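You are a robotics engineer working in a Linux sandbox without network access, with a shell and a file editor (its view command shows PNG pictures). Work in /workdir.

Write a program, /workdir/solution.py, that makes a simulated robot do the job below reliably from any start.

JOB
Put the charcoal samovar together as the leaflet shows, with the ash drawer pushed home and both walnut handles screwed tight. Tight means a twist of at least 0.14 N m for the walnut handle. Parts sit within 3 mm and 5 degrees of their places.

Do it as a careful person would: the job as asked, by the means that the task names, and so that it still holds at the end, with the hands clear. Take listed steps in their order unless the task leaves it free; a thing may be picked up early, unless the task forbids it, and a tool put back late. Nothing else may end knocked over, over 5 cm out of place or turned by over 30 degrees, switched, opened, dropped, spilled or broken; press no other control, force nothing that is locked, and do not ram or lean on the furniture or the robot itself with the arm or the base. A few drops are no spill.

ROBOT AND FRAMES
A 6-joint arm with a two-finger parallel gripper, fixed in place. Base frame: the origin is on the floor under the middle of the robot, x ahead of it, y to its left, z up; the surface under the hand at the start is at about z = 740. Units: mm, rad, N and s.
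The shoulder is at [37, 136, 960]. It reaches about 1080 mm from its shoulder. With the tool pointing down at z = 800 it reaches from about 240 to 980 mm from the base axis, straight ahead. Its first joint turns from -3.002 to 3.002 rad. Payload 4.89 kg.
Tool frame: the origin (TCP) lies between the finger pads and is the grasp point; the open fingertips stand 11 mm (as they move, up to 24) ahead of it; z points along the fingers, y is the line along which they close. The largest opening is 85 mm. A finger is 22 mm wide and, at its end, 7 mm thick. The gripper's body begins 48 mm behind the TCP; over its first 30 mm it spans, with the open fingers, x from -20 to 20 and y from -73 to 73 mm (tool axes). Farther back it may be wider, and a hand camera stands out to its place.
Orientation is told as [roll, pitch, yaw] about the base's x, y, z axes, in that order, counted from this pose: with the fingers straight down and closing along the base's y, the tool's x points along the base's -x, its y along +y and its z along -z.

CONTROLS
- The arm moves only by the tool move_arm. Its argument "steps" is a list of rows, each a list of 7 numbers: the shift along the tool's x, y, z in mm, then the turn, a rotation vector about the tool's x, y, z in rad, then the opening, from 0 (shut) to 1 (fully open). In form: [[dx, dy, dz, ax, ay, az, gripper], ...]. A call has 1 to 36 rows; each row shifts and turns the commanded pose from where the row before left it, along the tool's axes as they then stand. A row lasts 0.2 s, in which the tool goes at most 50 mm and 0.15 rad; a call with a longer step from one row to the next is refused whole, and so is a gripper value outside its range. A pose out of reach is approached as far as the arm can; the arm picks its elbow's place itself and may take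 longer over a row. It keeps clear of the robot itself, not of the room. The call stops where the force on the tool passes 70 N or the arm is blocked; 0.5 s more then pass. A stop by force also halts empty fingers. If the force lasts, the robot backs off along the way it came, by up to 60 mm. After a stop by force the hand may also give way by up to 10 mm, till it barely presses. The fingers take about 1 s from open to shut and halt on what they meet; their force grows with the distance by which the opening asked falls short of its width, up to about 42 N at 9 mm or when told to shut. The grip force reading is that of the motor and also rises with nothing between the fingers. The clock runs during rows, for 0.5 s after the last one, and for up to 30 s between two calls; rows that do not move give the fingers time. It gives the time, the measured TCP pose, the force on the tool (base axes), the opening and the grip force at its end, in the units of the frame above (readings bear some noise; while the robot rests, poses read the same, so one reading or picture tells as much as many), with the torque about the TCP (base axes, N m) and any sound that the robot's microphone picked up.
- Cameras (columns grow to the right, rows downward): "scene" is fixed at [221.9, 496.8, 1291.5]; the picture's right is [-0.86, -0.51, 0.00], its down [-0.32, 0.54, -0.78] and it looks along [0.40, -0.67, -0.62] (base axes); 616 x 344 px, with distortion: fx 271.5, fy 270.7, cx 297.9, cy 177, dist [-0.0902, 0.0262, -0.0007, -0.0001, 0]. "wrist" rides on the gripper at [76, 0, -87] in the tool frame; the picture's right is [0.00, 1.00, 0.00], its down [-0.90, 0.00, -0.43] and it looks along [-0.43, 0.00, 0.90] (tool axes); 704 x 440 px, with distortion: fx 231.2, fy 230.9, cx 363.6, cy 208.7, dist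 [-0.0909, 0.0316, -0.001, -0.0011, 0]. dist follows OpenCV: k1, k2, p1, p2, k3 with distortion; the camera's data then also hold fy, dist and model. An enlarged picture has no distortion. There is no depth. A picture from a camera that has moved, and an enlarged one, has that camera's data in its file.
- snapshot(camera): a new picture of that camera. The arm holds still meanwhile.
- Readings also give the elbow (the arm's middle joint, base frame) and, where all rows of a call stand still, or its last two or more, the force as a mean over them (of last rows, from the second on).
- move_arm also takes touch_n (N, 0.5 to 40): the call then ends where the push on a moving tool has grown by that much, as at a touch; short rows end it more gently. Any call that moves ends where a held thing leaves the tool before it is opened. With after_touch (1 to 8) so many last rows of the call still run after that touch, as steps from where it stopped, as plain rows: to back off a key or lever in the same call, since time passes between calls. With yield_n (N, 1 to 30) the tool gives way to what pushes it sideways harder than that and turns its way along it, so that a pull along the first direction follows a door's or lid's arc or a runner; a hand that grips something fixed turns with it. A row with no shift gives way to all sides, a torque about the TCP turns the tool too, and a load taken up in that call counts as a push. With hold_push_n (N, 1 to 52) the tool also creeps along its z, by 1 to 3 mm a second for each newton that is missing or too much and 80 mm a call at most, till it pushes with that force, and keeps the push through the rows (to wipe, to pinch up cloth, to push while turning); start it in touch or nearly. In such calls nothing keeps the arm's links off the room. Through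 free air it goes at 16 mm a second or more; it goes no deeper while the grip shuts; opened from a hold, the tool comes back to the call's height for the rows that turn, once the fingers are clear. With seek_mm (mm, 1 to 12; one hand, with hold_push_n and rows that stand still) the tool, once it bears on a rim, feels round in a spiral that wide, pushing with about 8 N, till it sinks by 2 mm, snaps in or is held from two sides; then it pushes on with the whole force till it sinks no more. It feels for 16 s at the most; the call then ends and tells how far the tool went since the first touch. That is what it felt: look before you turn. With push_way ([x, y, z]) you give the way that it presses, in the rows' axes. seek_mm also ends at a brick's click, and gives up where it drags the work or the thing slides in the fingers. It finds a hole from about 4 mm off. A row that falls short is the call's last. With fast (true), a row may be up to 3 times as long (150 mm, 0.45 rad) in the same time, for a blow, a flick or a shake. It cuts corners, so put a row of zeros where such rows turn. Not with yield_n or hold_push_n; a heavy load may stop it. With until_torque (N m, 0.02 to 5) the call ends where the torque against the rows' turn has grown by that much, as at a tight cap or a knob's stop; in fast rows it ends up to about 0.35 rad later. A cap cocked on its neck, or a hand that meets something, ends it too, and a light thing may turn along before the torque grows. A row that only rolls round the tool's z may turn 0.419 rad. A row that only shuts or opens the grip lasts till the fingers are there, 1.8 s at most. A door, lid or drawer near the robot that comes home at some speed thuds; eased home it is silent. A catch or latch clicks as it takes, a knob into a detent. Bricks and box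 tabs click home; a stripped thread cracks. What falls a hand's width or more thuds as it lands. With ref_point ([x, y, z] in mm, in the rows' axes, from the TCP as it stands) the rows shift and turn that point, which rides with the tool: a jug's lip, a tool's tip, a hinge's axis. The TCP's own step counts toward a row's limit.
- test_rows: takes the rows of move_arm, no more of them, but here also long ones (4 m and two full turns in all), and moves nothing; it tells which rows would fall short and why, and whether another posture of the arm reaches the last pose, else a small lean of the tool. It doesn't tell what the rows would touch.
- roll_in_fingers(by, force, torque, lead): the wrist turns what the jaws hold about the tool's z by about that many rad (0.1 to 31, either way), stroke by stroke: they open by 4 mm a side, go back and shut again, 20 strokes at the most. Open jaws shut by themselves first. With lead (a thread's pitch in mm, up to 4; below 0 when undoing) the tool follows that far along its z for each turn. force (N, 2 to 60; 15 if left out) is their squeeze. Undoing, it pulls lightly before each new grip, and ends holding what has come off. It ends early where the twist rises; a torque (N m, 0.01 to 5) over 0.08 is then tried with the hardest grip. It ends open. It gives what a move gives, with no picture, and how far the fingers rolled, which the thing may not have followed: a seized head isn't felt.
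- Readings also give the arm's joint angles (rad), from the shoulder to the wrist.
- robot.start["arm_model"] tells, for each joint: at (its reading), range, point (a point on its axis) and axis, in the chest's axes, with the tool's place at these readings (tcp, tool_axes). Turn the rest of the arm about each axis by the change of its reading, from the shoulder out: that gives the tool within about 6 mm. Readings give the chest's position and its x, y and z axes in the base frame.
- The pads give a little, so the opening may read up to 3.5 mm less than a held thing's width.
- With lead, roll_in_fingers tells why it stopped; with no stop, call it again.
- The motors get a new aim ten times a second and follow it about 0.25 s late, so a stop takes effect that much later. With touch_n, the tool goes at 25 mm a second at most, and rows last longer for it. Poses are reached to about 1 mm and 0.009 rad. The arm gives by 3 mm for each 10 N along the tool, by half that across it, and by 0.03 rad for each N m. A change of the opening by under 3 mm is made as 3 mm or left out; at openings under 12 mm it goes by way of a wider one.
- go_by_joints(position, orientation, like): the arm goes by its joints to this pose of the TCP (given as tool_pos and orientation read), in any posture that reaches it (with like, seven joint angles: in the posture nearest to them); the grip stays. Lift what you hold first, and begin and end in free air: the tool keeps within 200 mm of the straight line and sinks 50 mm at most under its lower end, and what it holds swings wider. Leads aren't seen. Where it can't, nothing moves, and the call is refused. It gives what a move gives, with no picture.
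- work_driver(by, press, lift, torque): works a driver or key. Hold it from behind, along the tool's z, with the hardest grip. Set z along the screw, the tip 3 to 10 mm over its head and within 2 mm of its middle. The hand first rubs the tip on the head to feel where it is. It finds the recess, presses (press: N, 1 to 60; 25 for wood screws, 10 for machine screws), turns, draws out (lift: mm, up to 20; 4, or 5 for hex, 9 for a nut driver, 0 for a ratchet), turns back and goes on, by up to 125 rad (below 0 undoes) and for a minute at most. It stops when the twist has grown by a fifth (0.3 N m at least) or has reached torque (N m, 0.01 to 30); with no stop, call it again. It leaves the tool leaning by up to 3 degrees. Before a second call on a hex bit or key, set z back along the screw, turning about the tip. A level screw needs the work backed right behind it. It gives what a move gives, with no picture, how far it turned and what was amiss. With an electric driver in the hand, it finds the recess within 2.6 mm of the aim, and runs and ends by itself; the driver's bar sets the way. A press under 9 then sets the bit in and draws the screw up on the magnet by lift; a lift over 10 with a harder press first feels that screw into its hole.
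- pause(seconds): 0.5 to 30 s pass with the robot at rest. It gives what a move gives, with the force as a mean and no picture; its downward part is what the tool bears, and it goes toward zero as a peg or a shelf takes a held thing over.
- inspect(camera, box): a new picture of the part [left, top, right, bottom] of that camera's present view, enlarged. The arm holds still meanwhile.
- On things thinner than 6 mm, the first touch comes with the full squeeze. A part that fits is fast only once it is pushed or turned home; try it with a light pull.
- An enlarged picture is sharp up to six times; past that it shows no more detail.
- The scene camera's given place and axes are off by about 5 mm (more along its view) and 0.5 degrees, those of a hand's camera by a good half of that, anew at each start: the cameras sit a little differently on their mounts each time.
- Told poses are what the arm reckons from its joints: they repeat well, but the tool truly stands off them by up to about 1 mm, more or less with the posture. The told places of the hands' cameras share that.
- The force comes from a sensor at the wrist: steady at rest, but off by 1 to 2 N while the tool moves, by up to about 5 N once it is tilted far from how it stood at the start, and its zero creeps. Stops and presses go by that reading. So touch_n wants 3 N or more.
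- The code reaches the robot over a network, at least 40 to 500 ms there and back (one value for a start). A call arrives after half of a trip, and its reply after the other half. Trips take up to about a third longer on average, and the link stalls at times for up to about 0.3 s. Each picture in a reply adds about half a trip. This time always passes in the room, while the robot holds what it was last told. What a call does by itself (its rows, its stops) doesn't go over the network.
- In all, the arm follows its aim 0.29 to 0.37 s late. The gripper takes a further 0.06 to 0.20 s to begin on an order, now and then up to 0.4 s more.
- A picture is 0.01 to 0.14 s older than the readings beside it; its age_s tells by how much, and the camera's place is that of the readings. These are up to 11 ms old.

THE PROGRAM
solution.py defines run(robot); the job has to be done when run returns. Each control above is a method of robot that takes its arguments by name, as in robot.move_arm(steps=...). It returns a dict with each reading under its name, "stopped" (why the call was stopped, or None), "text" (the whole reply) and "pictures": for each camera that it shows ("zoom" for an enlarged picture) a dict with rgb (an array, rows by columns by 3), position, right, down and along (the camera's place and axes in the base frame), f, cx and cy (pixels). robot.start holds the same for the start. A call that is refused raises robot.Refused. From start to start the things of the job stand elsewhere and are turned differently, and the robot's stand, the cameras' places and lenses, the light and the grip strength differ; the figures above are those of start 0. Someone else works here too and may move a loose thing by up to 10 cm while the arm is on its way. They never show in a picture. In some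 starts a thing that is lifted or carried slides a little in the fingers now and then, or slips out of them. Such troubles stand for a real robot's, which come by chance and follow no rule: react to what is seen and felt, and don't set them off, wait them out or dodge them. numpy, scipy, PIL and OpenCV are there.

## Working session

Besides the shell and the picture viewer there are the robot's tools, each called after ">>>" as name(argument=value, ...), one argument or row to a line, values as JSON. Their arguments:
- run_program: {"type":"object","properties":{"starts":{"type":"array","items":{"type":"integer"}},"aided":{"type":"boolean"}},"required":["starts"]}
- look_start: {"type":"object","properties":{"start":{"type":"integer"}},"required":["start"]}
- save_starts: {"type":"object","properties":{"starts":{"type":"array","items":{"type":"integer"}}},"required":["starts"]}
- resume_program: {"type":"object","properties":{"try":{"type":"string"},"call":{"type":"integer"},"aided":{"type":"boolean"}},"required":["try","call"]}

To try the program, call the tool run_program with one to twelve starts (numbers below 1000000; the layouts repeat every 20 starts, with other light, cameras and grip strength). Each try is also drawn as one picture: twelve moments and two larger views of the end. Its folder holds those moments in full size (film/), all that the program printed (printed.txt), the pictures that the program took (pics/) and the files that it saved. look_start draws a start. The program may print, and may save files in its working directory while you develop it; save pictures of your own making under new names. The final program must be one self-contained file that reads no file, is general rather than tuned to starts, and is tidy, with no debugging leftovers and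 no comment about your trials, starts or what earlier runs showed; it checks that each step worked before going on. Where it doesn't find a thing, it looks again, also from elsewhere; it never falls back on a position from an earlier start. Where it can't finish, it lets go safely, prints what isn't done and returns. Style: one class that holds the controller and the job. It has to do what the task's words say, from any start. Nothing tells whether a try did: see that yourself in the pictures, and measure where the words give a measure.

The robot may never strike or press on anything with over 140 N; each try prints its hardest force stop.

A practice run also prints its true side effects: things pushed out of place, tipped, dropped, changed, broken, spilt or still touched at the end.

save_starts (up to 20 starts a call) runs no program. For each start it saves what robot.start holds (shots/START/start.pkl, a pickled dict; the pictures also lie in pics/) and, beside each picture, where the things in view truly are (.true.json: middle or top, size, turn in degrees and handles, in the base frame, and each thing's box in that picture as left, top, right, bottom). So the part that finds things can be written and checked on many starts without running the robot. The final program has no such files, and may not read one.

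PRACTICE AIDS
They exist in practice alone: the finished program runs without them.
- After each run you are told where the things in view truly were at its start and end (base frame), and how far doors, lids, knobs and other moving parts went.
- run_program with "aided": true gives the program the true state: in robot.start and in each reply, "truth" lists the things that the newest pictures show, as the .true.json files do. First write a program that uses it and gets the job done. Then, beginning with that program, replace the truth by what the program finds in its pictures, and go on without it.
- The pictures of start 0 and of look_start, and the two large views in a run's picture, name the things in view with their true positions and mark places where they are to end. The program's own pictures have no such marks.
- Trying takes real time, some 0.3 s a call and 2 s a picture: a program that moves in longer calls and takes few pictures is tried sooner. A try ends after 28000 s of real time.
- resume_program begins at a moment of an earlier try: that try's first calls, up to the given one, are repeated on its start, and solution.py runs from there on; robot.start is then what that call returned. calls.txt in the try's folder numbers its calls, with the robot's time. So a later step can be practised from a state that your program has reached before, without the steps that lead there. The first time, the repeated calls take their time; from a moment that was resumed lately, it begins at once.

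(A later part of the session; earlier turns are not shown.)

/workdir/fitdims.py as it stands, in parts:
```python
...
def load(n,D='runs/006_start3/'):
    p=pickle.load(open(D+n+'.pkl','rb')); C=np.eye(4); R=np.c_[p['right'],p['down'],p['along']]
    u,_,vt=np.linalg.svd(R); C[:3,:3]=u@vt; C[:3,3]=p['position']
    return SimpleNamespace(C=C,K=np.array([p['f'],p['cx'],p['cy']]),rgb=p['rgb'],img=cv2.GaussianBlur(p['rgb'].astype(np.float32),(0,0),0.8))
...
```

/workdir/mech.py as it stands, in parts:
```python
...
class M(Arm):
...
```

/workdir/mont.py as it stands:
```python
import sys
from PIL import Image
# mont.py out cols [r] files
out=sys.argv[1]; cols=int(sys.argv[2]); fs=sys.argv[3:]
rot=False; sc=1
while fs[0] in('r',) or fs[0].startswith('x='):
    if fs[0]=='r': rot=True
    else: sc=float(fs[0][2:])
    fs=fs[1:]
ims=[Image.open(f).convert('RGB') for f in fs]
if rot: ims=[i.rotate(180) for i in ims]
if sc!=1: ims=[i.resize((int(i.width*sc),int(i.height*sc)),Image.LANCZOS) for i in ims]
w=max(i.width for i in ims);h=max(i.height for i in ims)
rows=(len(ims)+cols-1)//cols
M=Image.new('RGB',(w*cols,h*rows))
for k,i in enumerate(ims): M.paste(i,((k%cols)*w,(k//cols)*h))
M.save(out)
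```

>>> run_program(
  starts=[3],
  aided=true,
)

```text
start 3: the program ran to its end; ended at 426 s after 155 calls; force stops 0; side effects: none; picture: runs/010_start3/film.png
truly, at the start (base frame, mm): ash drawer middle [520.0, -409.0, 756.0], turned -90.0 degrees; drip bowl middle [521.0, 270.0, 758.0], turned -93.0 degrees; fire pipe middle [680.0, -485.0, 811.0], turned -90.0 degrees; tank lid middle [648.0, 226.0, 765.0], turned -93.0 degrees; pierced crown middle [684.0, -397.0, 761.0], turned -178.0 degrees; enamel teapot middle [526.0, 132.0, 778.0], turned -93.0 degrees; enamel teapot lid middle [656.0, 92.0, 759.0], turned -93.0 degrees; tap key middle [600.0, -495.0, 772.0], turned -90.0 degrees; walnut handle middle [600.0, -330.0, 766.0], turned 90.0 degrees; walnut handle middle [568.0, -385.0, 757.0], turned -77.0 degrees; charcoal samovar middle [751.0, -120.0, 815.0], turned -90.0 degrees; slate samovar tray middle [601.0, 181.0, 747.0], turned -93.0 degrees
truly, at the end (base frame, mm): ash drawer middle [764.0, -150.0, 764.0], turned -135.0 degrees; drip bowl middle [666.0, -120.0, 766.0], turned -93.0 degrees; tank lid middle [792.0, -120.0, 905.0], turned -96.0 degrees; pierced crown middle [792.0, -121.0, 943.0], turned -178.0 degrees; enamel teapot middle [526.0, 135.0, 778.0], turned -94.0 degrees; enamel teapot lid middle [792.0, -121.0, 956.0], turned -99.0 degrees; tap key middle [697.0, -120.0, 843.0], turned -90.0 degrees; walnut handle middle [793.0, -228.0, 880.0], turned 95.0 degrees; walnut handle middle [571.0, -384.0, 757.0], turned 13.0 degrees; charcoal samovar middle [751.0, -120.0, 815.0], turned -90.0 degrees; samovar leaflet middle [1097.0, -316.0, 873.0], turned -94.0 degrees
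4  
lid lift 322.5 [649.0, 226.2, 839.6] [0.0, 0.0, 0.002] [-0.6, -0.3, -2.0] [0.03, -0.11, 0.0] 52.0 26.5  
lid set 335.3 [793.9, -119.7, 932.2] [0.002, -0.003, 0.002] [2.4, 0.9, -0.9] [0.04, -0.13, 0.02] 51.5 26.7 stopped in row 26: the force on the tool 
[ 793.3        -119.6         929.53999702]
lid set2 336.7 [793.5, -119.8, 930.3] [0.0, -0.002, 0.002] [0.4, 0.2, 1.8] [0.33, -0.26, -0.02] 51.5 26.2  
crown down 349.6 [684.6, -397.3, 781.2] [0.002, -0.002, 0.002] [-0.1, -0.2, 1.3] [0.01, -0.02, 0.0] 82.5 0.0  
crown grip 351.6 [684.5, -397.2, 781.4] [0.0, -0.002, 0.002] [-0.4, -0.2, 0.7] [-0.01, -0.06, 0.01] 60.8 26.8  
crown lift 353.5 [684.5, -397.1, 831.1] [0.002, -0.002, 0.002] [-0.3, 0.3, -1.8] [-0.06, -0.05, 0.0] 60.8 26.5  
crown set 362.8 [793.1, -120.0, 963.3] [0.0, 0.003, 0.002] [-0.3, 0.1, 0.2] [0.0, -0.12, 0.01] 60.8 26.3 stopped in row 12: the force on the tool 
[ 793.3        -119.6         963.69546641]
crown set2 364.2 [793.1, -120.0, 963.3] [0.0, 0.003, 0.002] [-1.2, -0.2, 6.5] [0.13, -0.07, 0.02] 60.8 26.3  
pot down 377.9 [526.9, 132.6, 820.5] [-0.003, 0.0, -0.056] [-0.5, -0.4, 0.0] [0.03, -0.08, 0.03] 73.2 0.1  
pot grip 379.9 [526.9, 132.7, 820.5] [-0.003, -0.002, -0.056] [-0.9, -0.5, 0.2] [0.03, -0.13, 0.03] 52.5 26.9  
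STOP stopped in row 5: the held thing left the tool; the commanded pose is now the measured one 381.7 [526.3, 132.8, 870.4] [-0.003, -0.002, -0.056] [-0.6, -0.1, -0.2] [-0.01, -0.1, 0.0] 40.0 1.5 stopped in row 5: the held thing left th 
pot lift 381.7 [526.3, 132.8, 870.4] [-0.003, -0.002, -0.056] [-0.6, -0.1, -0.2] [-0.01, -0.1, 0.0] 40.0 1.5 stopped in row 5: the held thing left th 
pot set 392.3 [794.0, -119.3, 1006.6] [0.0, 0.0, -0.005] [0.0, -0.1, -0.2] [-0.01, 0.0, 0.02] 0.0 19.3  
[ 793.3        -119.6        1022.52210746]
pot set2 393.7 [793.9, -119.1, 1003.6] [0.0, 0.0, -0.005] [-1.0, -0.6, 0.7] [0.05, -0.15, 0.02] 0.0 19.7  
cap down 407.4 [657.1, 92.3, 786.3] [0.0, 0.0, 0.002] [-0.7, -0.6, -0.1] [0.08, -0.11, 0.0] 37.5 0.1  
cap grip 409.6 [657.1, 92.3, 786.2] [0.0, 0.0, 0.002] [-0.8, -0.5, 0.5] [0.07, -0.11, 0.0] 15.5 26.8  
cap lift 411.4 [657.0, 92.5, 836.6] [0.0, 0.002, 0.002] [-0.9, 0.4, -1.0] [-0.07, -0.14, 0.0] 15.5 26.2  
cap set 421.3 [793.7, -119.6, 1035.9] [0.0, 0.0, 0.002] [-0.6, -0.4, -0.4] [0.04, -0.09, 0.01] 15.2 27.1  
[ 793.3        -119.6        1051.01465962]
cap set2 422.7 [793.8, -119.4, 1032.8] [0.0, 0.0, 0.002] [-1.1, 0.1, 0.1] [-0.03, -0.16, 0.01] 15.2 26.9  
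675.9563331604004
```

```bash
cd /workdir; head -34 runs/010_start3/printed.txt | cut -c1-260
```

```text
drawer down 9.4 [519.7, -464.7, 772.4] [0.0, -0.442, 1.569] [0.5, -1.1, 0.7] [0.09, 0.07, 0.05] 37.2 0.1  
drawer grip 11.4 [519.8, -464.7, 772.3] [0.0, -0.442, 1.569] [0.7, -1.0, 0.6] [0.11, 0.09, 0.06] 16.0 26.8  
drawer lift 13.2 [519.6, -464.4, 822.0] [0.0, -0.442, 1.569] [0.6, -0.8, -0.8] [0.1, 0.08, 0.04] 16.0 27.1  
at 21.1 [675.6, -237.4, 780.3] [-0.002, -0.445, 0.785] [-0.7, -1.3, 4.2] [0.12, 0.01, 0.07] 16.0 26.6  
in 24.7 [716.9, -196.4, 780.7] [-0.002, -0.441, 0.785] [-1.2, -0.6, 4.6] [-0.08, 0.05, 0.01] 16.0 26.9  
home 27.1 [724.3, -188.9, 780.6] [-0.002, -0.436, 0.786] [-12.1, -10.1, 5.5] [-0.01, -0.03, 0.05] 16.0 27.3  
[ 724.2276618  -188.6723382   778.31978601] ow: [285.8, -154.0, 1286.0]
joints allow a turn about the tool's z of: [4.363, -1.571]
chest position: [-0.2, -0.2, 960.0]
chest axes: [[1.0, 0.0, 0.0004], [0.0, 1.0, 0.0002], [-0.0004, -0.0002, 1.0]]
bowl down 41.8 [513.9, 270.8, 776.1] [0.0, -0.602, -0.004] [-1.3, 0.0, 2.3] [-0.02, 0.06, 0.02] 78.0 0.0  
bowl grip 43.8 [513.8, 270.7, 776.2] [0.0, -0.602, -0.004] [-1.5, -0.2, 2.2] [0.0, 0.02, 0.04] 55.5 26.0  
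bowl lift 45.6 [513.8, 270.8, 826.0] [0.0, -0.602, -0.004] [-0.6, -0.1, 0.4] [-0.01, 0.04, 0.01] 55.5 26.9  
over 55.5 [659.2, -119.3, 791.0] [0.003, -0.6, -0.001] [-1.3, -0.5, 1.6] [0.01, 0.04, 0.05] 55.5 26.4  
set 57.9 [659.4, -119.7, 784.4] [0.002, -0.602, -0.002] [-0.2, 0.2, 2.3] [-0.04, 0.03, 0.04] 55.5 26.4 stopped in row 7: the force on the tool  
[ 659.64328603 -119.6         781.19178778]
key down 71.3 [599.1, -494.5, 798.3] [0.0, -0.197, 0.004] [0.2, 0.3, 1.7] [-0.06, 0.08, 0.01] 54.5 0.0  
key grip 73.3 [599.1, -494.5, 798.3] [0.0, -0.199, 0.004] [-0.1, 0.2, 2.2] [-0.06, 0.05, 0.0] 32.0 26.5  
key lift 75.2 [599.1, -494.3, 848.2] [0.0, -0.197, 0.004] [0.1, 0.4, 0.5] [-0.07, 0.04, -0.03] 32.0 26.9  
set 86.8 [694.8, -119.5, 869.4] [-0.002, -0.204, 0.004] [-0.5, -0.4, 1.2] [0.03, -0.11, 0.01] 32.0 26.5 stopped in row 20: the force on the tool 
[ 694.303793   -119.6         869.78075315]
hup down 99.1 [599.8, -329.0, 789.2] [0.0, 0.007, -0.002] [0.0, -0.7, 0.2] [0.09, 0.0, -0.01] 50.8 0.0  
hup grip 101.1 [599.7, -329.1, 789.2] [0.0, 0.007, -0.002] [0.1, -0.7, 0.9] [0.08, 0.03, 0.0] 26.8 26.7  
hup lift 102.9 [600.0, -329.0, 839.2] [0.007, 0.009, -0.002] [-0.5, -0.8, -0.4] [0.11, -0.07, -0.02] 26.8 26.8  
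set 111.6 [792.7, -227.7, 909.6] [0.004, 0.007, -0.002] [-0.1, -0.4, 0.6] [-0.02, -0.02, -0.01] 26.8 26.3 stopped in row 11: the force on the tool 
[ 793.3        -227.6         903.48803143]
roll 178.4 [793.3, -227.9, 907.3] [-0.005, 0.004, -3.129] [-0.3, -0.3, 0.5] [0.04, -0.05, 0.01] 40.8 0.1  
chest position: [0.1, 0.0, 960.0]
chest axes: [[1.0, 0.0, 0.0], [0.0, 1.0, 0.0], [0.0, 0.0, 1.0]]
fingers rolled: 18.85
strokes: 7
roll 242.7 [792.8, -227.5, 906.4] [0.01, 0.011, -3.122] [-0.2, -0.7, 0.4] [0.08, -0.04, 0.0] 40.8 0.0  
hest position: [0.1, 0.0, 960.0]
chest axes: [[1.0, 0.0, 0.0], [0.0, 1.0, 0.0], [0.0, 0.0, 1.0]]
```

```bash
cd /workdir; sed -n 35,54p runs/010_start3/printed.txt | cut -c1-230; python3 - <<'E'
import pickle
for n in 'drawer_hand drawer_at drawer_done bowl_hand bowl_over bowl_done key_hand key_at key_done hup_hand hup_at hup_done pipe_hand pipe_at pipe_done lid_hand lid_at lid_done crown_hand crown_at crown_done pot_hand cap_hand cap_at'.split():
    p=pickle.load(open(f'runs/010_start3/{n}.pkl','rb')); k={'hup':'handle','cap':'pot lid','lid':'tank lid','pot':'teapot'}.get(n.split('_')[0],n.split('_')[0])
    print(n,p['tool'][0],[(t['centre'],t['yaw'],t['tilt']) for t in p['truth'] if t['name'].endswith(k)])
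E
cd runs/010_start3; python3 ../../mont.py /workdir/m.png 3 r x=0.7 fing.png drawer_at.png key_at.png pipe_at.png lid_at.png lid_done.png crown_at.png pot_hand.png cap_at.png
```

```text
fingers rolled: 15.708
strokes: 6
roll 277.3 [793.2, -227.7, 906.1] [-0.004, -0.007, -0.11] [-0.3, 0.5, 0.9] [-0.09, -0.04, -0.01] 40.5 0.1 the twist at the wrist rose to the torqu 
], [0.0, 1.0, 0.0], [0.0, 0.0, 1.0]]
fingers rolled: 3.159
strokes: 4
stopped: the twist at the wrist rose to the torque asked for
pipe down 289.4 [680.8, -484.8, 879.5] [0.002, 0.002, 0.002] [-0.8, -1.2, 0.1] [0.15, -0.12, 0.02] 58.5 0.1  
pipe grip 291.4 [680.8, -484.8, 879.5] [0.0, 0.002, 0.002] [-0.2, -1.0, 0.2] [0.13, -0.03, 0.02] 36.0 26.4  
pipe lift 293.2 [680.5, -484.8, 929.8] [0.0, 0.0, 0.002] [-0.1, -0.9, -2.0] [0.12, -0.03, -0.01] 36.0 26.4  
pipe set 304.4 [792.9, -119.7, 937.5] [0.0, 0.0, 0.002] [-0.5, -0.3, 0.6] [0.01, -0.1, 0.01] 36.0 26.6 stopped in row 18: the force on the tool 
[ 793.3        -119.6         939.67861839]
pipe set2 305.8 [792.9, -119.7, 937.5] [0.0, 0.0, 0.002] [-1.8, 0.3, 6.5] [0.0, -0.07, 0.01] 36.0 26.4  
lid down 318.7 [648.9, 226.2, 789.7] [0.0, 0.0, 0.002] [0.1, -0.9, 1.3] [0.11, 0.0, 0.01] 74.5 0.1  
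lid grip 320.7 [648.8, 226.2, 789.7] [0.0, 0.0, 0.002] [0.4, -1.8, 1.1] [0.16, 0.02, 0.01] 52.0 26.4  
lid lift 322.5 [649.0, 226.2, 839.6] [0.0, 0.0, 0.002] [-0.6, -0.3, -2.0] [0.03, -0.11, 0.0] 52.0 26.5  
lid set 335.3 [793.9, -119.7, 932.2] [0.002, -0.003, 0.002] [2.4, 0.9, -0.9] [0.04, -0.13, 0.02] 51.5 26.7 stopped in row 26: the force on the tool 
[ 793.3        -119.6         929.53999702]
lid set2 336.7 [793.5, -119.8, 930.3] [0.0, -0.002, 0.002] [0.4, 0.2, 1.8] [0.33, -0.26, -0.02] 51.5 26.2  
crown down 349.6 [684.6, -397.3, 781.2] [0.002, -0.002, 0.002] [-0.1, -0.2, 1.3] [0.01, -0.02, 0.0] 82.5 0.0  
drawer_hand [519.6, -464.4, 822.0] [([520.0, -409.0, 805.0], -90.0, 0)]
drawer_at [675.6, -237.4, 780.3] [([715.0, -198.0, 764.0], -135.0, 0)]
drawer_done [716.0, -197.2, 814.4] [([764.0, -150.0, 764.0], -135.0, 0)]
bowl_hand [513.8, 270.8, 826.0] [([521.0, 271.0, 808.0], -93.0, 0)]
bowl_over [659.2, -119.3, 791.0] [([666.0, -120.0, 773.0], -93.0, 0)]
bowl_done [609.0, -119.5, 798.8] [([666.0, -120.0, 766.0], -93.0, 0)]
key_hand [599.1, -494.3, 848.2] [([600.0, -494.0, 821.0], -90.0, 0)]
key_at [694.6, -119.2, 905.1] [([696.0, -120.0, 878.0], -90.0, 0)]
key_done [674.4, -119.2, 919.7] [([697.0, -120.0, 843.0], -90.0, 0)]
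hup_hand [600.0, -329.0, 839.2] [([600.0, -329.0, 816.0], 90.0, 0), ([571.0, -384.0, 757.0], 13.0, 90)]
hup_at [793.2, -227.3, 922.2] [([793.0, -227.0, 899.0], 90.0, 0), ([571.0, -384.0, 757.0], 13.0, 90)]
hup_done [793.2, -227.7, 956.0] [([793.0, -228.0, 880.0], 95.0, 0), ([571.0, -384.0, 757.0], 13.0, 90)]
pipe_hand [680.5, -484.8, 929.8] [([680.0, -485.0, 862.0], -90.0, 0)]
pipe_at [792.9, -119.6, 980.5] [([792.0, -120.0, 912.0], -90.0, 0)]
pipe_done [792.8, -119.8, 984.0] [([792.0, -120.0, 869.0], -90.0, 0)]
lid_hand [649.0, 226.2, 839.6] [([647.0, 226.0, 815.0], -93.0, 0)]
lid_at [792.5, -119.6, 999.4] [([791.0, -120.0, 974.0], -96.0, 0)]
lid_done [792.8, -120.0, 979.8] [([792.0, -120.0, 905.0], -96.0, 0)]
crown_hand [684.5, -397.1, 831.1] [([684.0, -397.0, 811.0], -178.0, 0)]
crown_at [793.9, -120.4, 988.6] [([793.0, -120.0, 968.0], -178.0, 0)]
crown_done [793.1, -119.8, 1010.7] [([792.0, -120.0, 943.0], -178.0, 0)]
pot_hand [526.3, 132.8, 870.4] [([526.0, 135.0, 778.0], -94.0, 0)]
cap_hand [657.0, 92.5, 836.6] [([656.0, 92.0, 809.0], -93.0, 0)]
cap_at [793.7, -119.5, 1070.4] [([793.0, -120.0, 1040.0], -96.0, 0)]
```

View /workdir/m.png

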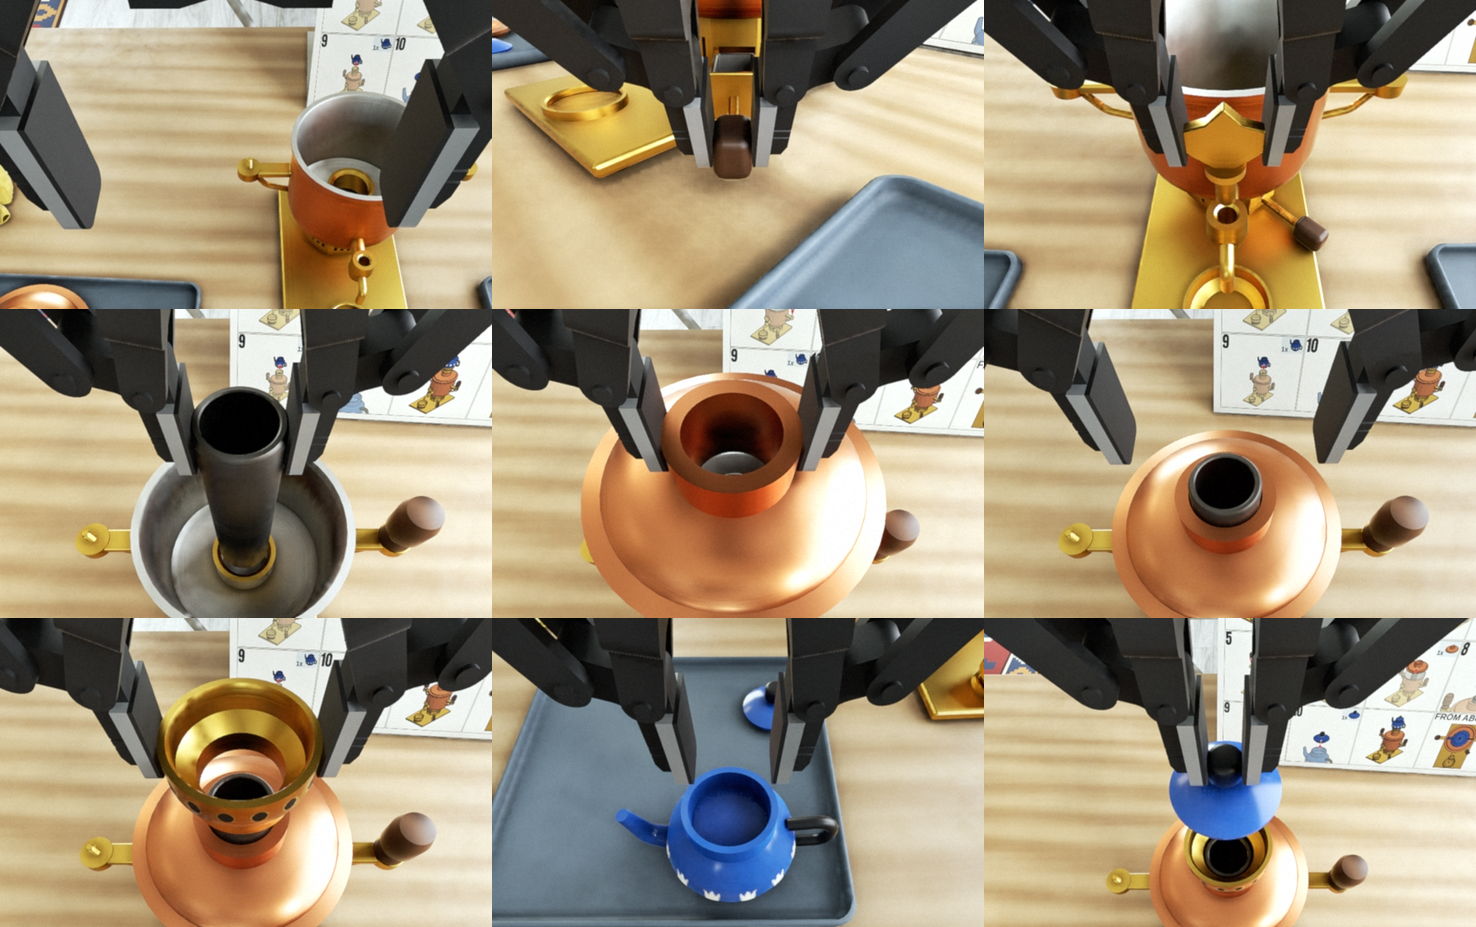

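```bash
mkdir -p /workdir/src; cd /workdir; cat > src/a_geo.py <<'E'
"""Puts the charcoal samovar together in the order of its leaflet.

Every thing is known by its shape. Shapes are matched to the edges and colours in the hand
camera's pictures, which gives their places on the table and in the fingers. Grips and ways are
chosen so that the hand stays clear of all that was seen. Lengths are in mm, angles in rad, and
a pose is a 4 x 4 matrix.
"""
from functools import lru_cache
from itertools import product
from types import SimpleNamespace

import cv2
import numpy as np
from numpy.linalg import inv, norm
from scipy.spatial import cKDTree
from scipy.spatial.transform import Rotation

PI = np.pi
UP = np.array([0.0, 0.0, 1.0])
TABLE_HEIGHT = 740.0


# ---------------------------------------------------------------------------------------------
# Poses
# ---------------------------------------------------------------------------------------------

def pose(xyz=(0, 0, 0), turn=(0, 0, 0)):
    """A pose from a position and a rotation vector."""
    T = np.eye(4)
    T[:3, :3] = cv2.Rodrigues(np.array(turn, float))[0]
    T[:3, 3] = xyz
    return T


def spin(angle):
    return pose(turn=(0, 0, angle))


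def pointing(yaw, lean=0.0):
    """The tool pointing down; a lean below zero tips it over to its camera's side."""
    return spin(yaw) @ pose(turn=(0, PI + lean, 0))


def apply(T, points):
    return np.asarray(points, float) @ T[:3, :3].T + T[:3, 3]


def about(point, T):
    """The motion T, taken about a point."""
    return pose(point) @ T @ pose(-np.asarray(point, float))


def turn_of(T):
    return Rotation.from_matrix(T[:3, :3]).as_rotvec()


def angle_between(a, b):
    return float(np.arctan2(norm(np.cross(a, b)), np.dot(a, b)))


def tilt_of(T):
    return angle_between(T[:3, 2], UP)


def swing(a, b, share=1.0):
    """The shortest turn from direction a to direction b, or a share of it."""
    axis = np.cross(a, b)
    if norm(axis) < 1e-9:
        axis = np.cross(a, (0.6, 0.8, 0.0))
    return pose(turn=axis / norm(axis) * angle_between(a, b) * share)


def wrap(angle):
    return (angle + PI) % (2 * PI) - PI


# ---------------------------------------------------------------------------------------------
# Shapes: a solid is a stack of rings of points, a shape is a list of (material, solid)
# ---------------------------------------------------------------------------------------------

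def lathe(profile, at=(0, 0, 0), sides=40, phase=0.0):
    """A turned solid from (radius, height) pairs, up the outside and down the inside."""
    a = (np.arange(sides) + phase) * 2 * PI / sides
    return np.array([np.c_[r * np.cos(a), r * np.sin(a), np.full(sides, z)]
                     for r, z in profile]) + at


def prism(corners, low, high):
    corners = np.array(corners, float)
    middle = np.tile(corners.mean(0), (len(corners), 1))
    return np.array([np.c_[ring, np.full(len(ring), z)] for ring, z in
                     ((middle, low), (corners, low), (corners, high), (middle, high))])


def box(x0, x1, y0, y1, z0, z1):
    return prism([(x0, y0), (x1, y0), (x1, y1), (x0, y1)], z0, z1)


def slab(x0, x1, y0, y1, radius, profile):
    """A solid on a rounded rectangle, from (inset, height) pairs; both ends are closed."""
    middle = np.array([x0 + x1, y0 + y1]) / 2
    half = np.array([x1 - x0, y1 - y0]) / 2
    a = (np.arange(4)[:, None] + np.arange(4) / 3).ravel() * PI / 2
    corner = np.repeat([(1, 1), (-1, 1), (-1, -1), (1, -1)], 4, axis=0)
    rings = []
    for inset, z in profile:
        r = max(radius - inset, 0.05)
        ring = middle + corner * (half - inset - r) + r * np.c_[np.cos(a), np.sin(a)]
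        rings.append(np.c_[ring, np.full(16, z)])
    ends = [np.tile([*middle, profile[k][1]], (16, 1)) for k in (0, -1)]
    return np.array([ends[0], *rings, ends[1]])


def rounded(x0, x1, y0, y1, z0, z1, radius):
    a = np.arange(4) * PI / 6
    rise = list(zip(radius * (1 - np.sin(a)), radius * (1 - np.cos(a))))
    return slab(x0, x1, y0, y1, radius + 0.1, [(inset, z0 + h) for inset, h in rise]
                + [(inset, z1 - h) for inset, h in rise[::-1]])


def tube(path, radii, heading=0.0):
    """A bent rod along (distance, height) pairs, in the upright plane at that heading."""
    path = np.array([(x, 0, z) for x, z in path], float)
    legs = np.diff(path, axis=0)
    legs /= norm(legs, axis=1)[:, None]
    ways = np.r_[legs[:1], legs[:-1] + legs[1:], legs[-1:]]
    a = np.arange(12) * PI / 6
    rings = [c + r * (np.outer(np.cos(a), np.cross((0, 1, 0), way / norm(way)))
                      + np.outer(np.sin(a), (0, 1, 0)))
             for c, way, r in zip(path, ways, np.broadcast_to(radii, len(path)))]
    return apply(spin(heading), [np.tile(path[0], (12, 1)), *rings, np.tile(path[-1], (12, 1))])


def handle_arm(side):
    return [('brass', lathe([(0, 109), (12, 109), (12, 118), (3, 118), (3, 127), (2, 128.3),
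                             (0, 128.3)], (0, side * 108, 0), 24)),
            ('brass', rounded(-8.5, 8.5, *sorted((side * 64.5, side * 101)), 109, 116, 1.2)),
            ('brass', tube([(65, 87), (88, 91), (102, 109)], 3, side * PI / 2))]


SHAPES = {
    'samovar': [
        ('brass', rounded(-154.5, 70.5, -68, 68, 0, 12, 3)),
        ('brass', lathe([(41.1, 12), (41.1, 54)], sides=8, phase=0.5)),
        ('copper', lathe([(0, 50), (38, 50), (47.5, 51.5), (58, 56.2), (63.5, 64), (66, 72),
                          (66, 138.5), (68.8, 146), (68.9, 149.6)], sides=56)),
        ('steel', lathe([(68.9, 148), (68.9, 150), (63.6, 150), (63.6, 64), (0, 64)], sides=56)),
        ('brass', lathe([(25, 64), (25, 90), (21.5, 90), (18.6, 87), (18.6, 64)])),
        ('brass', lathe([(24, 11), (24, 16), (22, 16), (21, 14.8), (21, 11)], (-126, 0, 0))),
        ('brass', lathe([(0, 70), (9, 70), (11, 82), (11, 97.2), (7, 97.2), (5.4, 95.4),
                         (5.4, 75), (0, 75)], (-96, 0, 0), 24)),
        ('brass', tube([(64.5, 81.5), (88, 81.5)], 6.5, PI)),
        ('brass', tube([(104, 81), (114, 80), (120, 77.5), (122.2, 72), (122.2, 62)], 3.7, PI)),
        ('iron', apply(spin(PI / 4), box(-38.2, -10, -14.6, 14.6, 12.05, 33))),
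        *handle_arm(1), *handle_arm(-1)],
    'tray': [
        ('slate', slab(-125, 125, -130, 130, 14, [(1, 0), (0, 2), (0, 11), (1, 13.2), (3, 14),
                                                  (5, 13.2), (6.5, 9), (8, 5.5), (11, 4)]))],
    'key holder': [('slate', lathe([(0, 0), (11, 0), (8.7, 20), (0, 20)], sides=20))],
    'ash drawer': [
        ('iron', slab(3, 61, -13.2, 13.2, 2, [(0, 0), (0, 19), (2.2, 19), (2.2, 2)])),
        ('brass', box(0, 3, -16.4, 16.4, 0, 23.6)),
        ('brass', box(-38, 0, -2.5, 2.5, 7.4, 12.6)),
        ('walnut', rounded(-62, -36.5, -8, 8, 1.5, 18.5, 3.5))],
    'drip bowl': [
        ('brass', lathe([(0, 0), (20, 0), (20, 6.3), (28, 14.2), (28, 27.7), (25.9, 27.7),
                         (25.9, 14), (18, 7), (0, 7)]))],
    'tap key': [
        ('brass', prism([(-5, 26), (5, 26), (15.9, 35), (15.9, 45.3), (7, 48.4), (0, 55.3),
                         (-7, 48.4), (-15.9, 45.3), (-15.9, 35)], -2.8, 2.8)[..., [2, 0, 1]]),
        ('brass', lathe([(0, 0), (4, 0), (5, 2), (5, 22), (9, 22), (9, 26), (0, 26)], sides=20))],
    'walnut handle': [
        ('walnut', lathe([(0, 9), (3, 9), (3, 0), (10.9, 0), (10.9, 4.7), (8.8, 9.1), (13, 16),
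                          (13.5, 34.2), (11, 42.3), (0, 44)], sides=28))],
    'fire pipe': [
        ('iron', lathe([(14.3, 0), (17.9, 0), (17.9, 135), (14.3, 135), (14.3, 0)], sides=32))],
    'tank lid': [
        ('copper', lathe([(18.8, 0), (62, 0), (62, 5.8), (69, 5.8), (69, 8.7), (59.3, 8.7),
                          (58.7, 9.4), (45.3, 17.5), (26, 21.9), (26, 42), (18.8, 42),
                          (18.8, 0)], sides=56))],
    'pierced crown': [
        ('brass', lathe([(18.9, 0), (24.5, 0), (24.5, 13.7), (30.1, 19.5), (30.1, 34), (27, 34),
                         (27, 21), (18.9, 13.8), (18.9, 0)]))],
    'teapot': [
        ('enamel', lathe([(0, 0), (24, 0), (24, 6.2), (36.5, 16.2), (40.2, 22), (41.2, 28),
                          (36.9, 43), (25.8, 54), (25.8, 68), (21.8, 68), (21.8, 53), (0, 53)])),
        ('enamel', tube([(36, 27.6), (52.7, 33), (59.8, 58.3)], (8.5, 6.4, 4), PI / 2)),
        ('iron', tube([(28, 45.5), (53, 49.9), (59, 47.5), (61.3, 42), (61, 28), (58.8, 23.5),
                       (54, 22), (36, 19.7)], 3.9, -PI / 2))],
    'teapot lid': [
        ('enamel', lathe([(0, 0), (20.4, 0), (20.4, 5.5), (26, 5.5), (26, 7.8), (16.3, 13.2),
                          (0, 16.5)])),
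        ('iron', lathe([(0, 14), (6, 15), (7.5, 16.5), (7.9, 18), (7.9, 27), (7.4, 28.7),
                        (6, 29.7), (0, 30)], sides=20))],
}


def mesh(shape):
    """Faces, edges and a cloud of surface points of a shape."""
    faces, edges, sides, paint = [], [], [], []
    for material, rings in shape:
        turned = np.roll(rings, -1, 1)
        count = (len(rings) - 1, rings.shape[1])
        ids = len(paint) + np.arange(np.prod(count)).reshape(count)
        faces.append(np.stack([rings[:-1], turned[:-1], turned[1:], rings[1:]], 2))
        edges += [np.stack([rings[1:-1], turned[1:-1]], 2), np.stack([rings[:-1], rings[1:]], 2)]
        sides += [np.stack([ids[:-1], ids[1:]], 2), np.stack([np.roll(ids, 1, 1), ids], 2)]
        paint += [material] * ids.size
    faces = np.concatenate([f.reshape(-1, 4, 3) for f in faces])
    edges = np.concatenate([e.reshape(-1, 2, 3) for e in edges])
    sides = np.concatenate([s.reshape(-1, 2) for s in sides])
    normals = np.cross(faces[:, 2] - faces[:, 0], faces[:, 3] - faces[:, 1])
    area = norm(normals, axis=1) / 2
    normals /= 2 * area[:, None] + 1e-9
    corners = np.unique(faces.reshape(-1, 3).round(2), axis=0)
    middle = (corners.min(0) + corners.max(0)) / 2
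    draw = np.random.default_rng(0)
    on = draw.choice(len(faces), int(area.sum() / 8), p=area / area.sum())
    s, t = draw.random((2, len(on), 1))
    q = faces[on]
    cloud = (1 - s) * ((1 - t) * q[:, 0] + t * q[:, 1]) + s * ((1 - t) * q[:, 3] + t * q[:, 2])
    return SimpleNamespace(
        faces=faces, normals=normals, edges=edges, sides=sides, corners=corners, middle=middle,
        crease=np.sum(normals[sides[:, 0]] * normals[sides[:, 1]], 1) < 0.79,
        radius=norm(corners - middle, axis=1).max(), cloud=cloud, cloud_normals=normals[on],
        cloud_paint=np.array(paint)[on])


@lru_cache(maxsize=None)
def model_of(kind):
    return mesh(SHAPES[kind])


# ---------------------------------------------------------------------------------------------
# The hand's own shape, in the tool frame
# ---------------------------------------------------------------------------------------------

def tip_reach(gap):
    """How far the fingertips stand ahead of the TCP; they swing on 57 mm links."""
    return 11 + 0.93 * (np.sqrt(57.1 ** 2 - (gap / 2 - 4.9) ** 2) - 43)


@lru_cache(maxsize=None)
def hand_of(gap):
    """The hand at an opening as boxes (pose, half sizes), with their mesh."""
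    def link(a, b, half_x, half_thick):
        (y0, z0), (y1, z1) = a, b
        T = pose((0, (y0 + y1) / 2, (z0 + z1) / 2), (np.arctan2(y0 - y1, z1 - z0), 0, 0))
        return T, (half_x, half_thick, np.hypot(y1 - y0, z1 - z0) / 2)

    y, tip = gap / 2, tip_reach(gap)
    swung = np.arcsin(37.6 / 57.1) - np.arcsin((y - 4.9) / 57.1)
    knuckle = (30.6 + 31.7 * np.cos(swung - 0.12), -83.5 + 31.7 * np.sin(swung - 0.12))
    finger = [link((y + 3.5, tip - 38), (y + 3.5, tip), 11, 3.5),
              link((y + 10, tip - 42), (y + 6, tip - 6), 9, 4),
              link((y + 3, tip - 45), (y + 31, tip - 52), 13.5, 8),
              link((12.7, -77), (y + 8.5, tip - 40), 19.5, 5.5),
              link(knuckle, (y + 26, tip - 46), 13.5, 6.5),
              link((30.6, -83.5), (knuckle[0] + 5, knuckle[1]), 12, 8)]
    boxes = finger + [(spin(PI) @ T, half) for T, half in finger]
    boxes += [(pose((0, 0, -78)), (20, 30, 16)), (pose((-49, 0, -101)), (14, 18, 18))]
    boxes += [(pose((0, 0, -160), (0, 0, k * PI / 4)), (39, 17, 82)) for k in range(4)]
    seen = len(boxes)
    boxes += [(pose((80, 0, -95), (0, -0.445, 0)), (16, 16, 16)),
              (pose((54, 0, -106)), (20, 8, 12))]
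    shape = [('iron', apply(T, box(-x, x, -w, w, -z, z))) for T, (x, w, z) in boxes]
    return SimpleNamespace(into_boxes=np.array([inv(T) for T, _ in boxes]),
                           halves=np.array([half for _, half in boxes], float),
                           whole=mesh(shape), in_view=mesh(shape[:seen]))
E
cat > src/b_vis.py <<'E'


# ---------------------------------------------------------------------------------------------
# Seeing shapes in pictures
# ---------------------------------------------------------------------------------------------

MATERIALS = {}


def make_view(picture, camera, screens=()):
    """A picture with its camera's pose and with the (model, pose) pairs that may hide things."""
    image = cv2.GaussianBlur(picture['rgb'].astype(np.float32), (0, 0), 0.8)
    return SimpleNamespace(image=image, camera=camera, focal=picture['f'], screens=list(screens),
                           centre=np.array([picture['cx'], picture['cy']]),
                           size=np.array(image.shape[1::-1]), edges=edge_maps(image))


def edge_maps(image):
    """How clear an edge runs through each pixel, for eight directions."""
    gx, gy = (cv2.Sobel(image, cv2.CV_32F, *d) / 4 for d in ((1, 0), (0, 1)))
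    xx, xy, yy = (np.sum(a * b, 2) for a, b in ((gx, gx), (gx, gy), (gy, gy)))
    total = xx + yy + 1e-3
    strength = total / (total + 14 ** 2)
    maps = []
    for a in np.arange(8) * PI / 8:
        c, s = float(np.cos(a)), float(np.sin(a))
        maps.append(strength * ((c * c * xx + 2 * c * s * xy + s * s * yy) / total) ** 4)
    return np.array(maps)


def pixels(view, points):
    """Pixels of points that are given in the camera's axes."""
    return points[..., :2] / np.maximum(points[..., 2:], 1) * view.focal + view.centre


def on_level(view, pixel, height):
    """Where a pixel's ray meets a level plane."""
    ray = view.camera[:3, :3] @ np.r_[(pixel - view.centre) / view.focal, 1]
    return view.camera[:3, 3] + ray * (height - view.camera[2, 3]) / ray[2]


def scale_at(view, point):
    """Pixels for a mm at that point."""
    return view.focal / max(apply(inv(view.camera), point)[2], 1)


def in_frame(view, uv):
    return (uv > 4).all(-1) & (uv < view.size - 5).all(-1)


def facing(model, T):
    """Which faces the camera sees from the front; T leads from the model to the camera."""
    return np.sum(model.normals * (inv(T)[:3, 3] - model.faces[:, 0]), 1) > 0


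def triangles(model, T):
    faces = model.faces[facing(model, T)]
    return apply(T, np.concatenate([faces[:, [0, 1, 2]], faces[:, [0, 2, 3]]]))


def screen_triangles(view, but=None):
    """The triangles of all that may stand before a thing, in the camera's axes."""
    found = [triangles(model, inv(view.camera) @ T) for model, T in view.screens if T is not but]
    return np.concatenate(found + [np.zeros((0, 3, 3))])


def hidden(points, tris):
    """Which points lie behind a triangle, all in the camera's axes."""
    if not len(points):
        return np.zeros(0, bool)
    flat = tris[..., :2] / np.maximum(tris[..., 2:], 1)
    rays = points[:, :2] / points[:, 2:]
    tris = tris[(flat.max(1) > rays.min(0)).all(1) & (flat.min(1) < rays.max(0)).all(1)
                & (tris[..., 2].min(1) < points[:, 2].max())]
    shares = inv(tris[np.abs(np.linalg.det(tris)) > 1e-2]).astype(np.float32)
    nearer = (points * (1 - 1 / norm(points, axis=1))[:, None]).astype(np.float32)
    a, b, c = (nearer @ shares[:, :, k].T for k in range(3))
    return ((np.minimum(np.minimum(a, b), c) > 0) & (a + b + c > 1)).any(1)


def outline(view, model, T, screens, count=400):
    """Points on the edges that the picture should show; T leads from the model to the camera.

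    Gives the points in the model's axes, their pixels, the edges' normals in the picture, and
    how many pixels of edge each point stands for."""
    front = facing(model, T)[model.sides]
    edges = model.edges[(front[:, 0] != front[:, 1]) | (model.crease & front.any(1))]
    ends = apply(T, edges)
    uv = pixels(view, ends)
    keep = (ends[..., 2] > 20).all(1) & (uv.max(1) > 0).all(1) & (uv.min(1) < view.size).all(1)
    edges, way = edges[keep], uv[keep, 1] - uv[keep, 0]
    length = norm(way, axis=1)
    run = np.cumsum(length)
    spacing = max(length.sum() / count, 1.5)
    along = np.arange(spacing / 2, length.sum(), spacing)
    k = np.searchsorted(run, along).clip(0, len(run) - 1)
    points = edges[k, 1] + (edges[k, 0] - edges[k, 1]) * ((run[k] - along) / length[k])[:, None]
    seen = apply(T, points)
    keep = in_frame(view, pixels(view, seen))
    keep[keep] = ~hidden(seen[keep], np.concatenate([triangles(model, T), screens]))
    k = k[keep]
    normals = np.c_[-way[k, 1], way[k, 0]] / length[k, None]
    return points[keep], pixels(view, seen[keep]), normals, spacing


def direction_of(normals):
    return np.round(np.arctan2(normals[:, 1], normals[:, 0]) / (PI / 8)).astype(int) % 8


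def shifted_mean(maps, layers, uv, reach):
    """The mean of the maps over the given pixels, for each shift of them up to reach."""
    total = np.zeros((2 * reach + 1, 2 * reach + 1), np.float32)
    height, width = maps.shape[1:]
    for layer, (u, v) in zip(layers, np.round(uv).astype(int) - reach):
        patch = maps[layer, max(v, 0):v + len(total), max(u, 0):u + len(total)]
        top, left = max(-v, 0), max(-u, 0)
        total[top:top + patch.shape[0], left:left + patch.shape[1]] += patch
    return total / max(len(uv), 1)


def nearest_edges(view, uv, normals, reach):
    """How far along its normal each point finds an edge, and how clear that edge is."""
    steps = np.arange(-np.ceil(reach) - 2, np.ceil(reach) + 2.1, 0.5)
    line = uv[:, None] + steps[:, None] * normals[:, None]
    profile = 0
    for side in (-1.5, 0, 1.5):
        grid = (line + side * normals[:, None, ::-1] * (1, -1)).astype(np.float32)
        profile = profile + cv2.remap(view.image, grid[..., 0], grid[..., 1], cv2.INTER_LINEAR,
                                      borderMode=cv2.BORDER_REPLICATE) / 3
    slope, steps = norm(profile[:, 4:] - profile[:, :-4], axis=2), steps[2:-2]
    before, here, after = slope[:, :-2], slope[:, 1:-1], slope[:, 2:]
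    merit = ((here >= before) & (here > after)) * here / (here + 25)
    merit *= np.exp(-(steps[1:-1] / reach) ** 2)
    best = np.arange(len(uv)), merit.argmax(1)
    a, b, c = before[best], here[best], after[best]
    offset = steps[best[1] + 1] + 0.25 * np.clip((a - c) / np.minimum(a - 2 * b + c, -1e-6), -2, 2)
    return offset, (merit[best] > 0) * b * b / (b * b + 12 ** 2)


def adjust(sights, placing, spreads, reaches, count=400):
    """Fit parameters so that the models' edges lie on the pictures' edges.

    sights are (view, model, screens); placing(parameters) gives for each sight the pose of the
    model in the camera's axes. spreads tell how far each parameter may stray from zero. A round
    with a reach over 2.5 mm first slides each outline as a whole to where it fits best."""
    spreads = np.array(spreads, float)
    x = np.zeros(len(spreads))
    for reach in reaches:
        pairs = []
        for (view, model, screens), T in zip(sights, placing(x * spreads)):
            points, uv, normals, spacing = outline(view, model, T, screens, count)
            if len(points) < 8:
                pairs.append(None)
                continue
            scale = view.focal / apply(T, points)[:, 2].mean()
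            span = max(reach * scale, 1.6)
            if reach > 2.5:
                fits = shifted_mean(view.edges, direction_of(normals), uv, int(span))
                uv = uv + np.array(np.unravel_index(fits.argmax(), fits.shape))[::-1] - int(span)
                span = max(1.5 * scale, 2)
            offset, clear = nearest_edges(view, uv, normals, span)
            weight = np.sqrt(clear / (1 + (3 * offset / span) ** 2) * min(spacing / 12, 1))
            pairs.append((points, uv + offset[:, None] * normals, normals * weight[:, None]))

        def misfit(x):
            return np.concatenate([x] + [
                np.sum((pixels(sight[0], apply(T, pair[0])) - pair[1]) * pair[2], 1)
                for sight, T, pair in zip(sights, placing(x * spreads), pairs) if pair])

        now = misfit(x)
        slopes = np.array([misfit(x + 1e-3 * step) - now for step in np.eye(len(x))]).T / 1e-3
        x = x - np.linalg.lstsq(slopes, now, rcond=None)[0]
    return x * spreads
E
cat > dev.py <<'E'
import pickle,json,glob,sys,os
sys.path.insert(0,'/workdir')
from PIL import Image
exec(''.join(open(f).read() for f in sorted(glob.glob('/workdir/src/*.py'))))
def cam_of(p):
    C=np.eye(4); u,_,vt=np.linalg.svd(np.c_[p['right'],p['down'],p['along']]); C[:3,:3]=u@vt; C[:3,3]=p['position']; return C
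def tool_of(pos,o):
    T=np.eye(4); T[:3,:3]=Rotation.from_euler('xyz',o).as_matrix(); T=T@pointing(0); T[:3,3]=pos; return T
def draw(view,items,im=None,count=900):
    im=np.ascontiguousarray(view.image.clip(0,255).astype(np.uint8)) if im is None else im
    for k,(m,T) in enumerate(items):
        _,uv,_,_=outline(view,m,inv(view.camera)@T,screen_triangles(view,T),count)
        for u in uv: cv2.circle(im,(int(u[0]*16),int(u[1]*16)),12,[(0,255,0),(255,0,255),(0,255,255),(255,255,0)][k%4],-1,cv2.LINE_AA,4)
    return im
def sheet(ims,cols,out='/workdir/m.png',sc=1,rot=True):
    ims=[i[::-1,::-1] if rot else i for i in ims]
    h=max(i.shape[0] for i in ims); w=max(i.shape[1] for i in ims)
    ims=[np.pad(i,((0,h-i.shape[0]),(0,w-i.shape[1]),(0,0))) for i in ims]; ims+=[ims[0]*0]*(-len(ims)%cols)
    I=Image.fromarray(np.vstack([np.hstack(ims[i:i+cols]) for i in range(0,len(ims),cols)])); I.resize((int(I.width*sc),int(I.height*sc)),Image.LANCZOS).save(out)
E
cat > t1.py <<'E'
from dev import *
for s in range(0,20,4):
    d=pickle.load(open(f'shots/{s}/start.pkl','rb')); M=inv(tool_of(d['tool_pos'],d['orientation']))@cam_of(d['pictures']['wrist']); print(M[:3,3].round(2),turn_of(M).round(4),d['pictures']['wrist']['f'])
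H=pose([-2.16,.6,2.97],[-.0033,-.0018,.0057]); ims=[]
A=pose([793.4,-119.6,740])
for n in ['fing','drawer_at','key_at','bowl_over']:
    p=pickle.load(open(f'runs/010_start3/{n}.pkl','rb')); T=tool_of(*p['tool'][:2]); h=hand_of(round(p['tool'][2])).in_view
    v=make_view(p,cam_of(p)@H,[(h,T)]); ims.append(draw(v,[(model_of('samovar'),A),(h,T)],count=2000))
sheet(ims,2)
E
python3 t1.py
```

```text
[ 76.63   0.85 -86.35] [-0.349  -0.3497  1.5443] 231.2
[ 76.27  -0.25 -86.05] [-0.3469 -0.3474  1.5429] 231.2
[ 76.8  -0.2 -86.1] [-0.3483 -0.3485  1.5428] 231.2
[ 76.5    0.25 -86.4 ] [-0.3494 -0.3496  1.5433] 231.2
[ 76.8   0.2 -86.3] [-0.35   -0.3484  1.5434] 231.2
```

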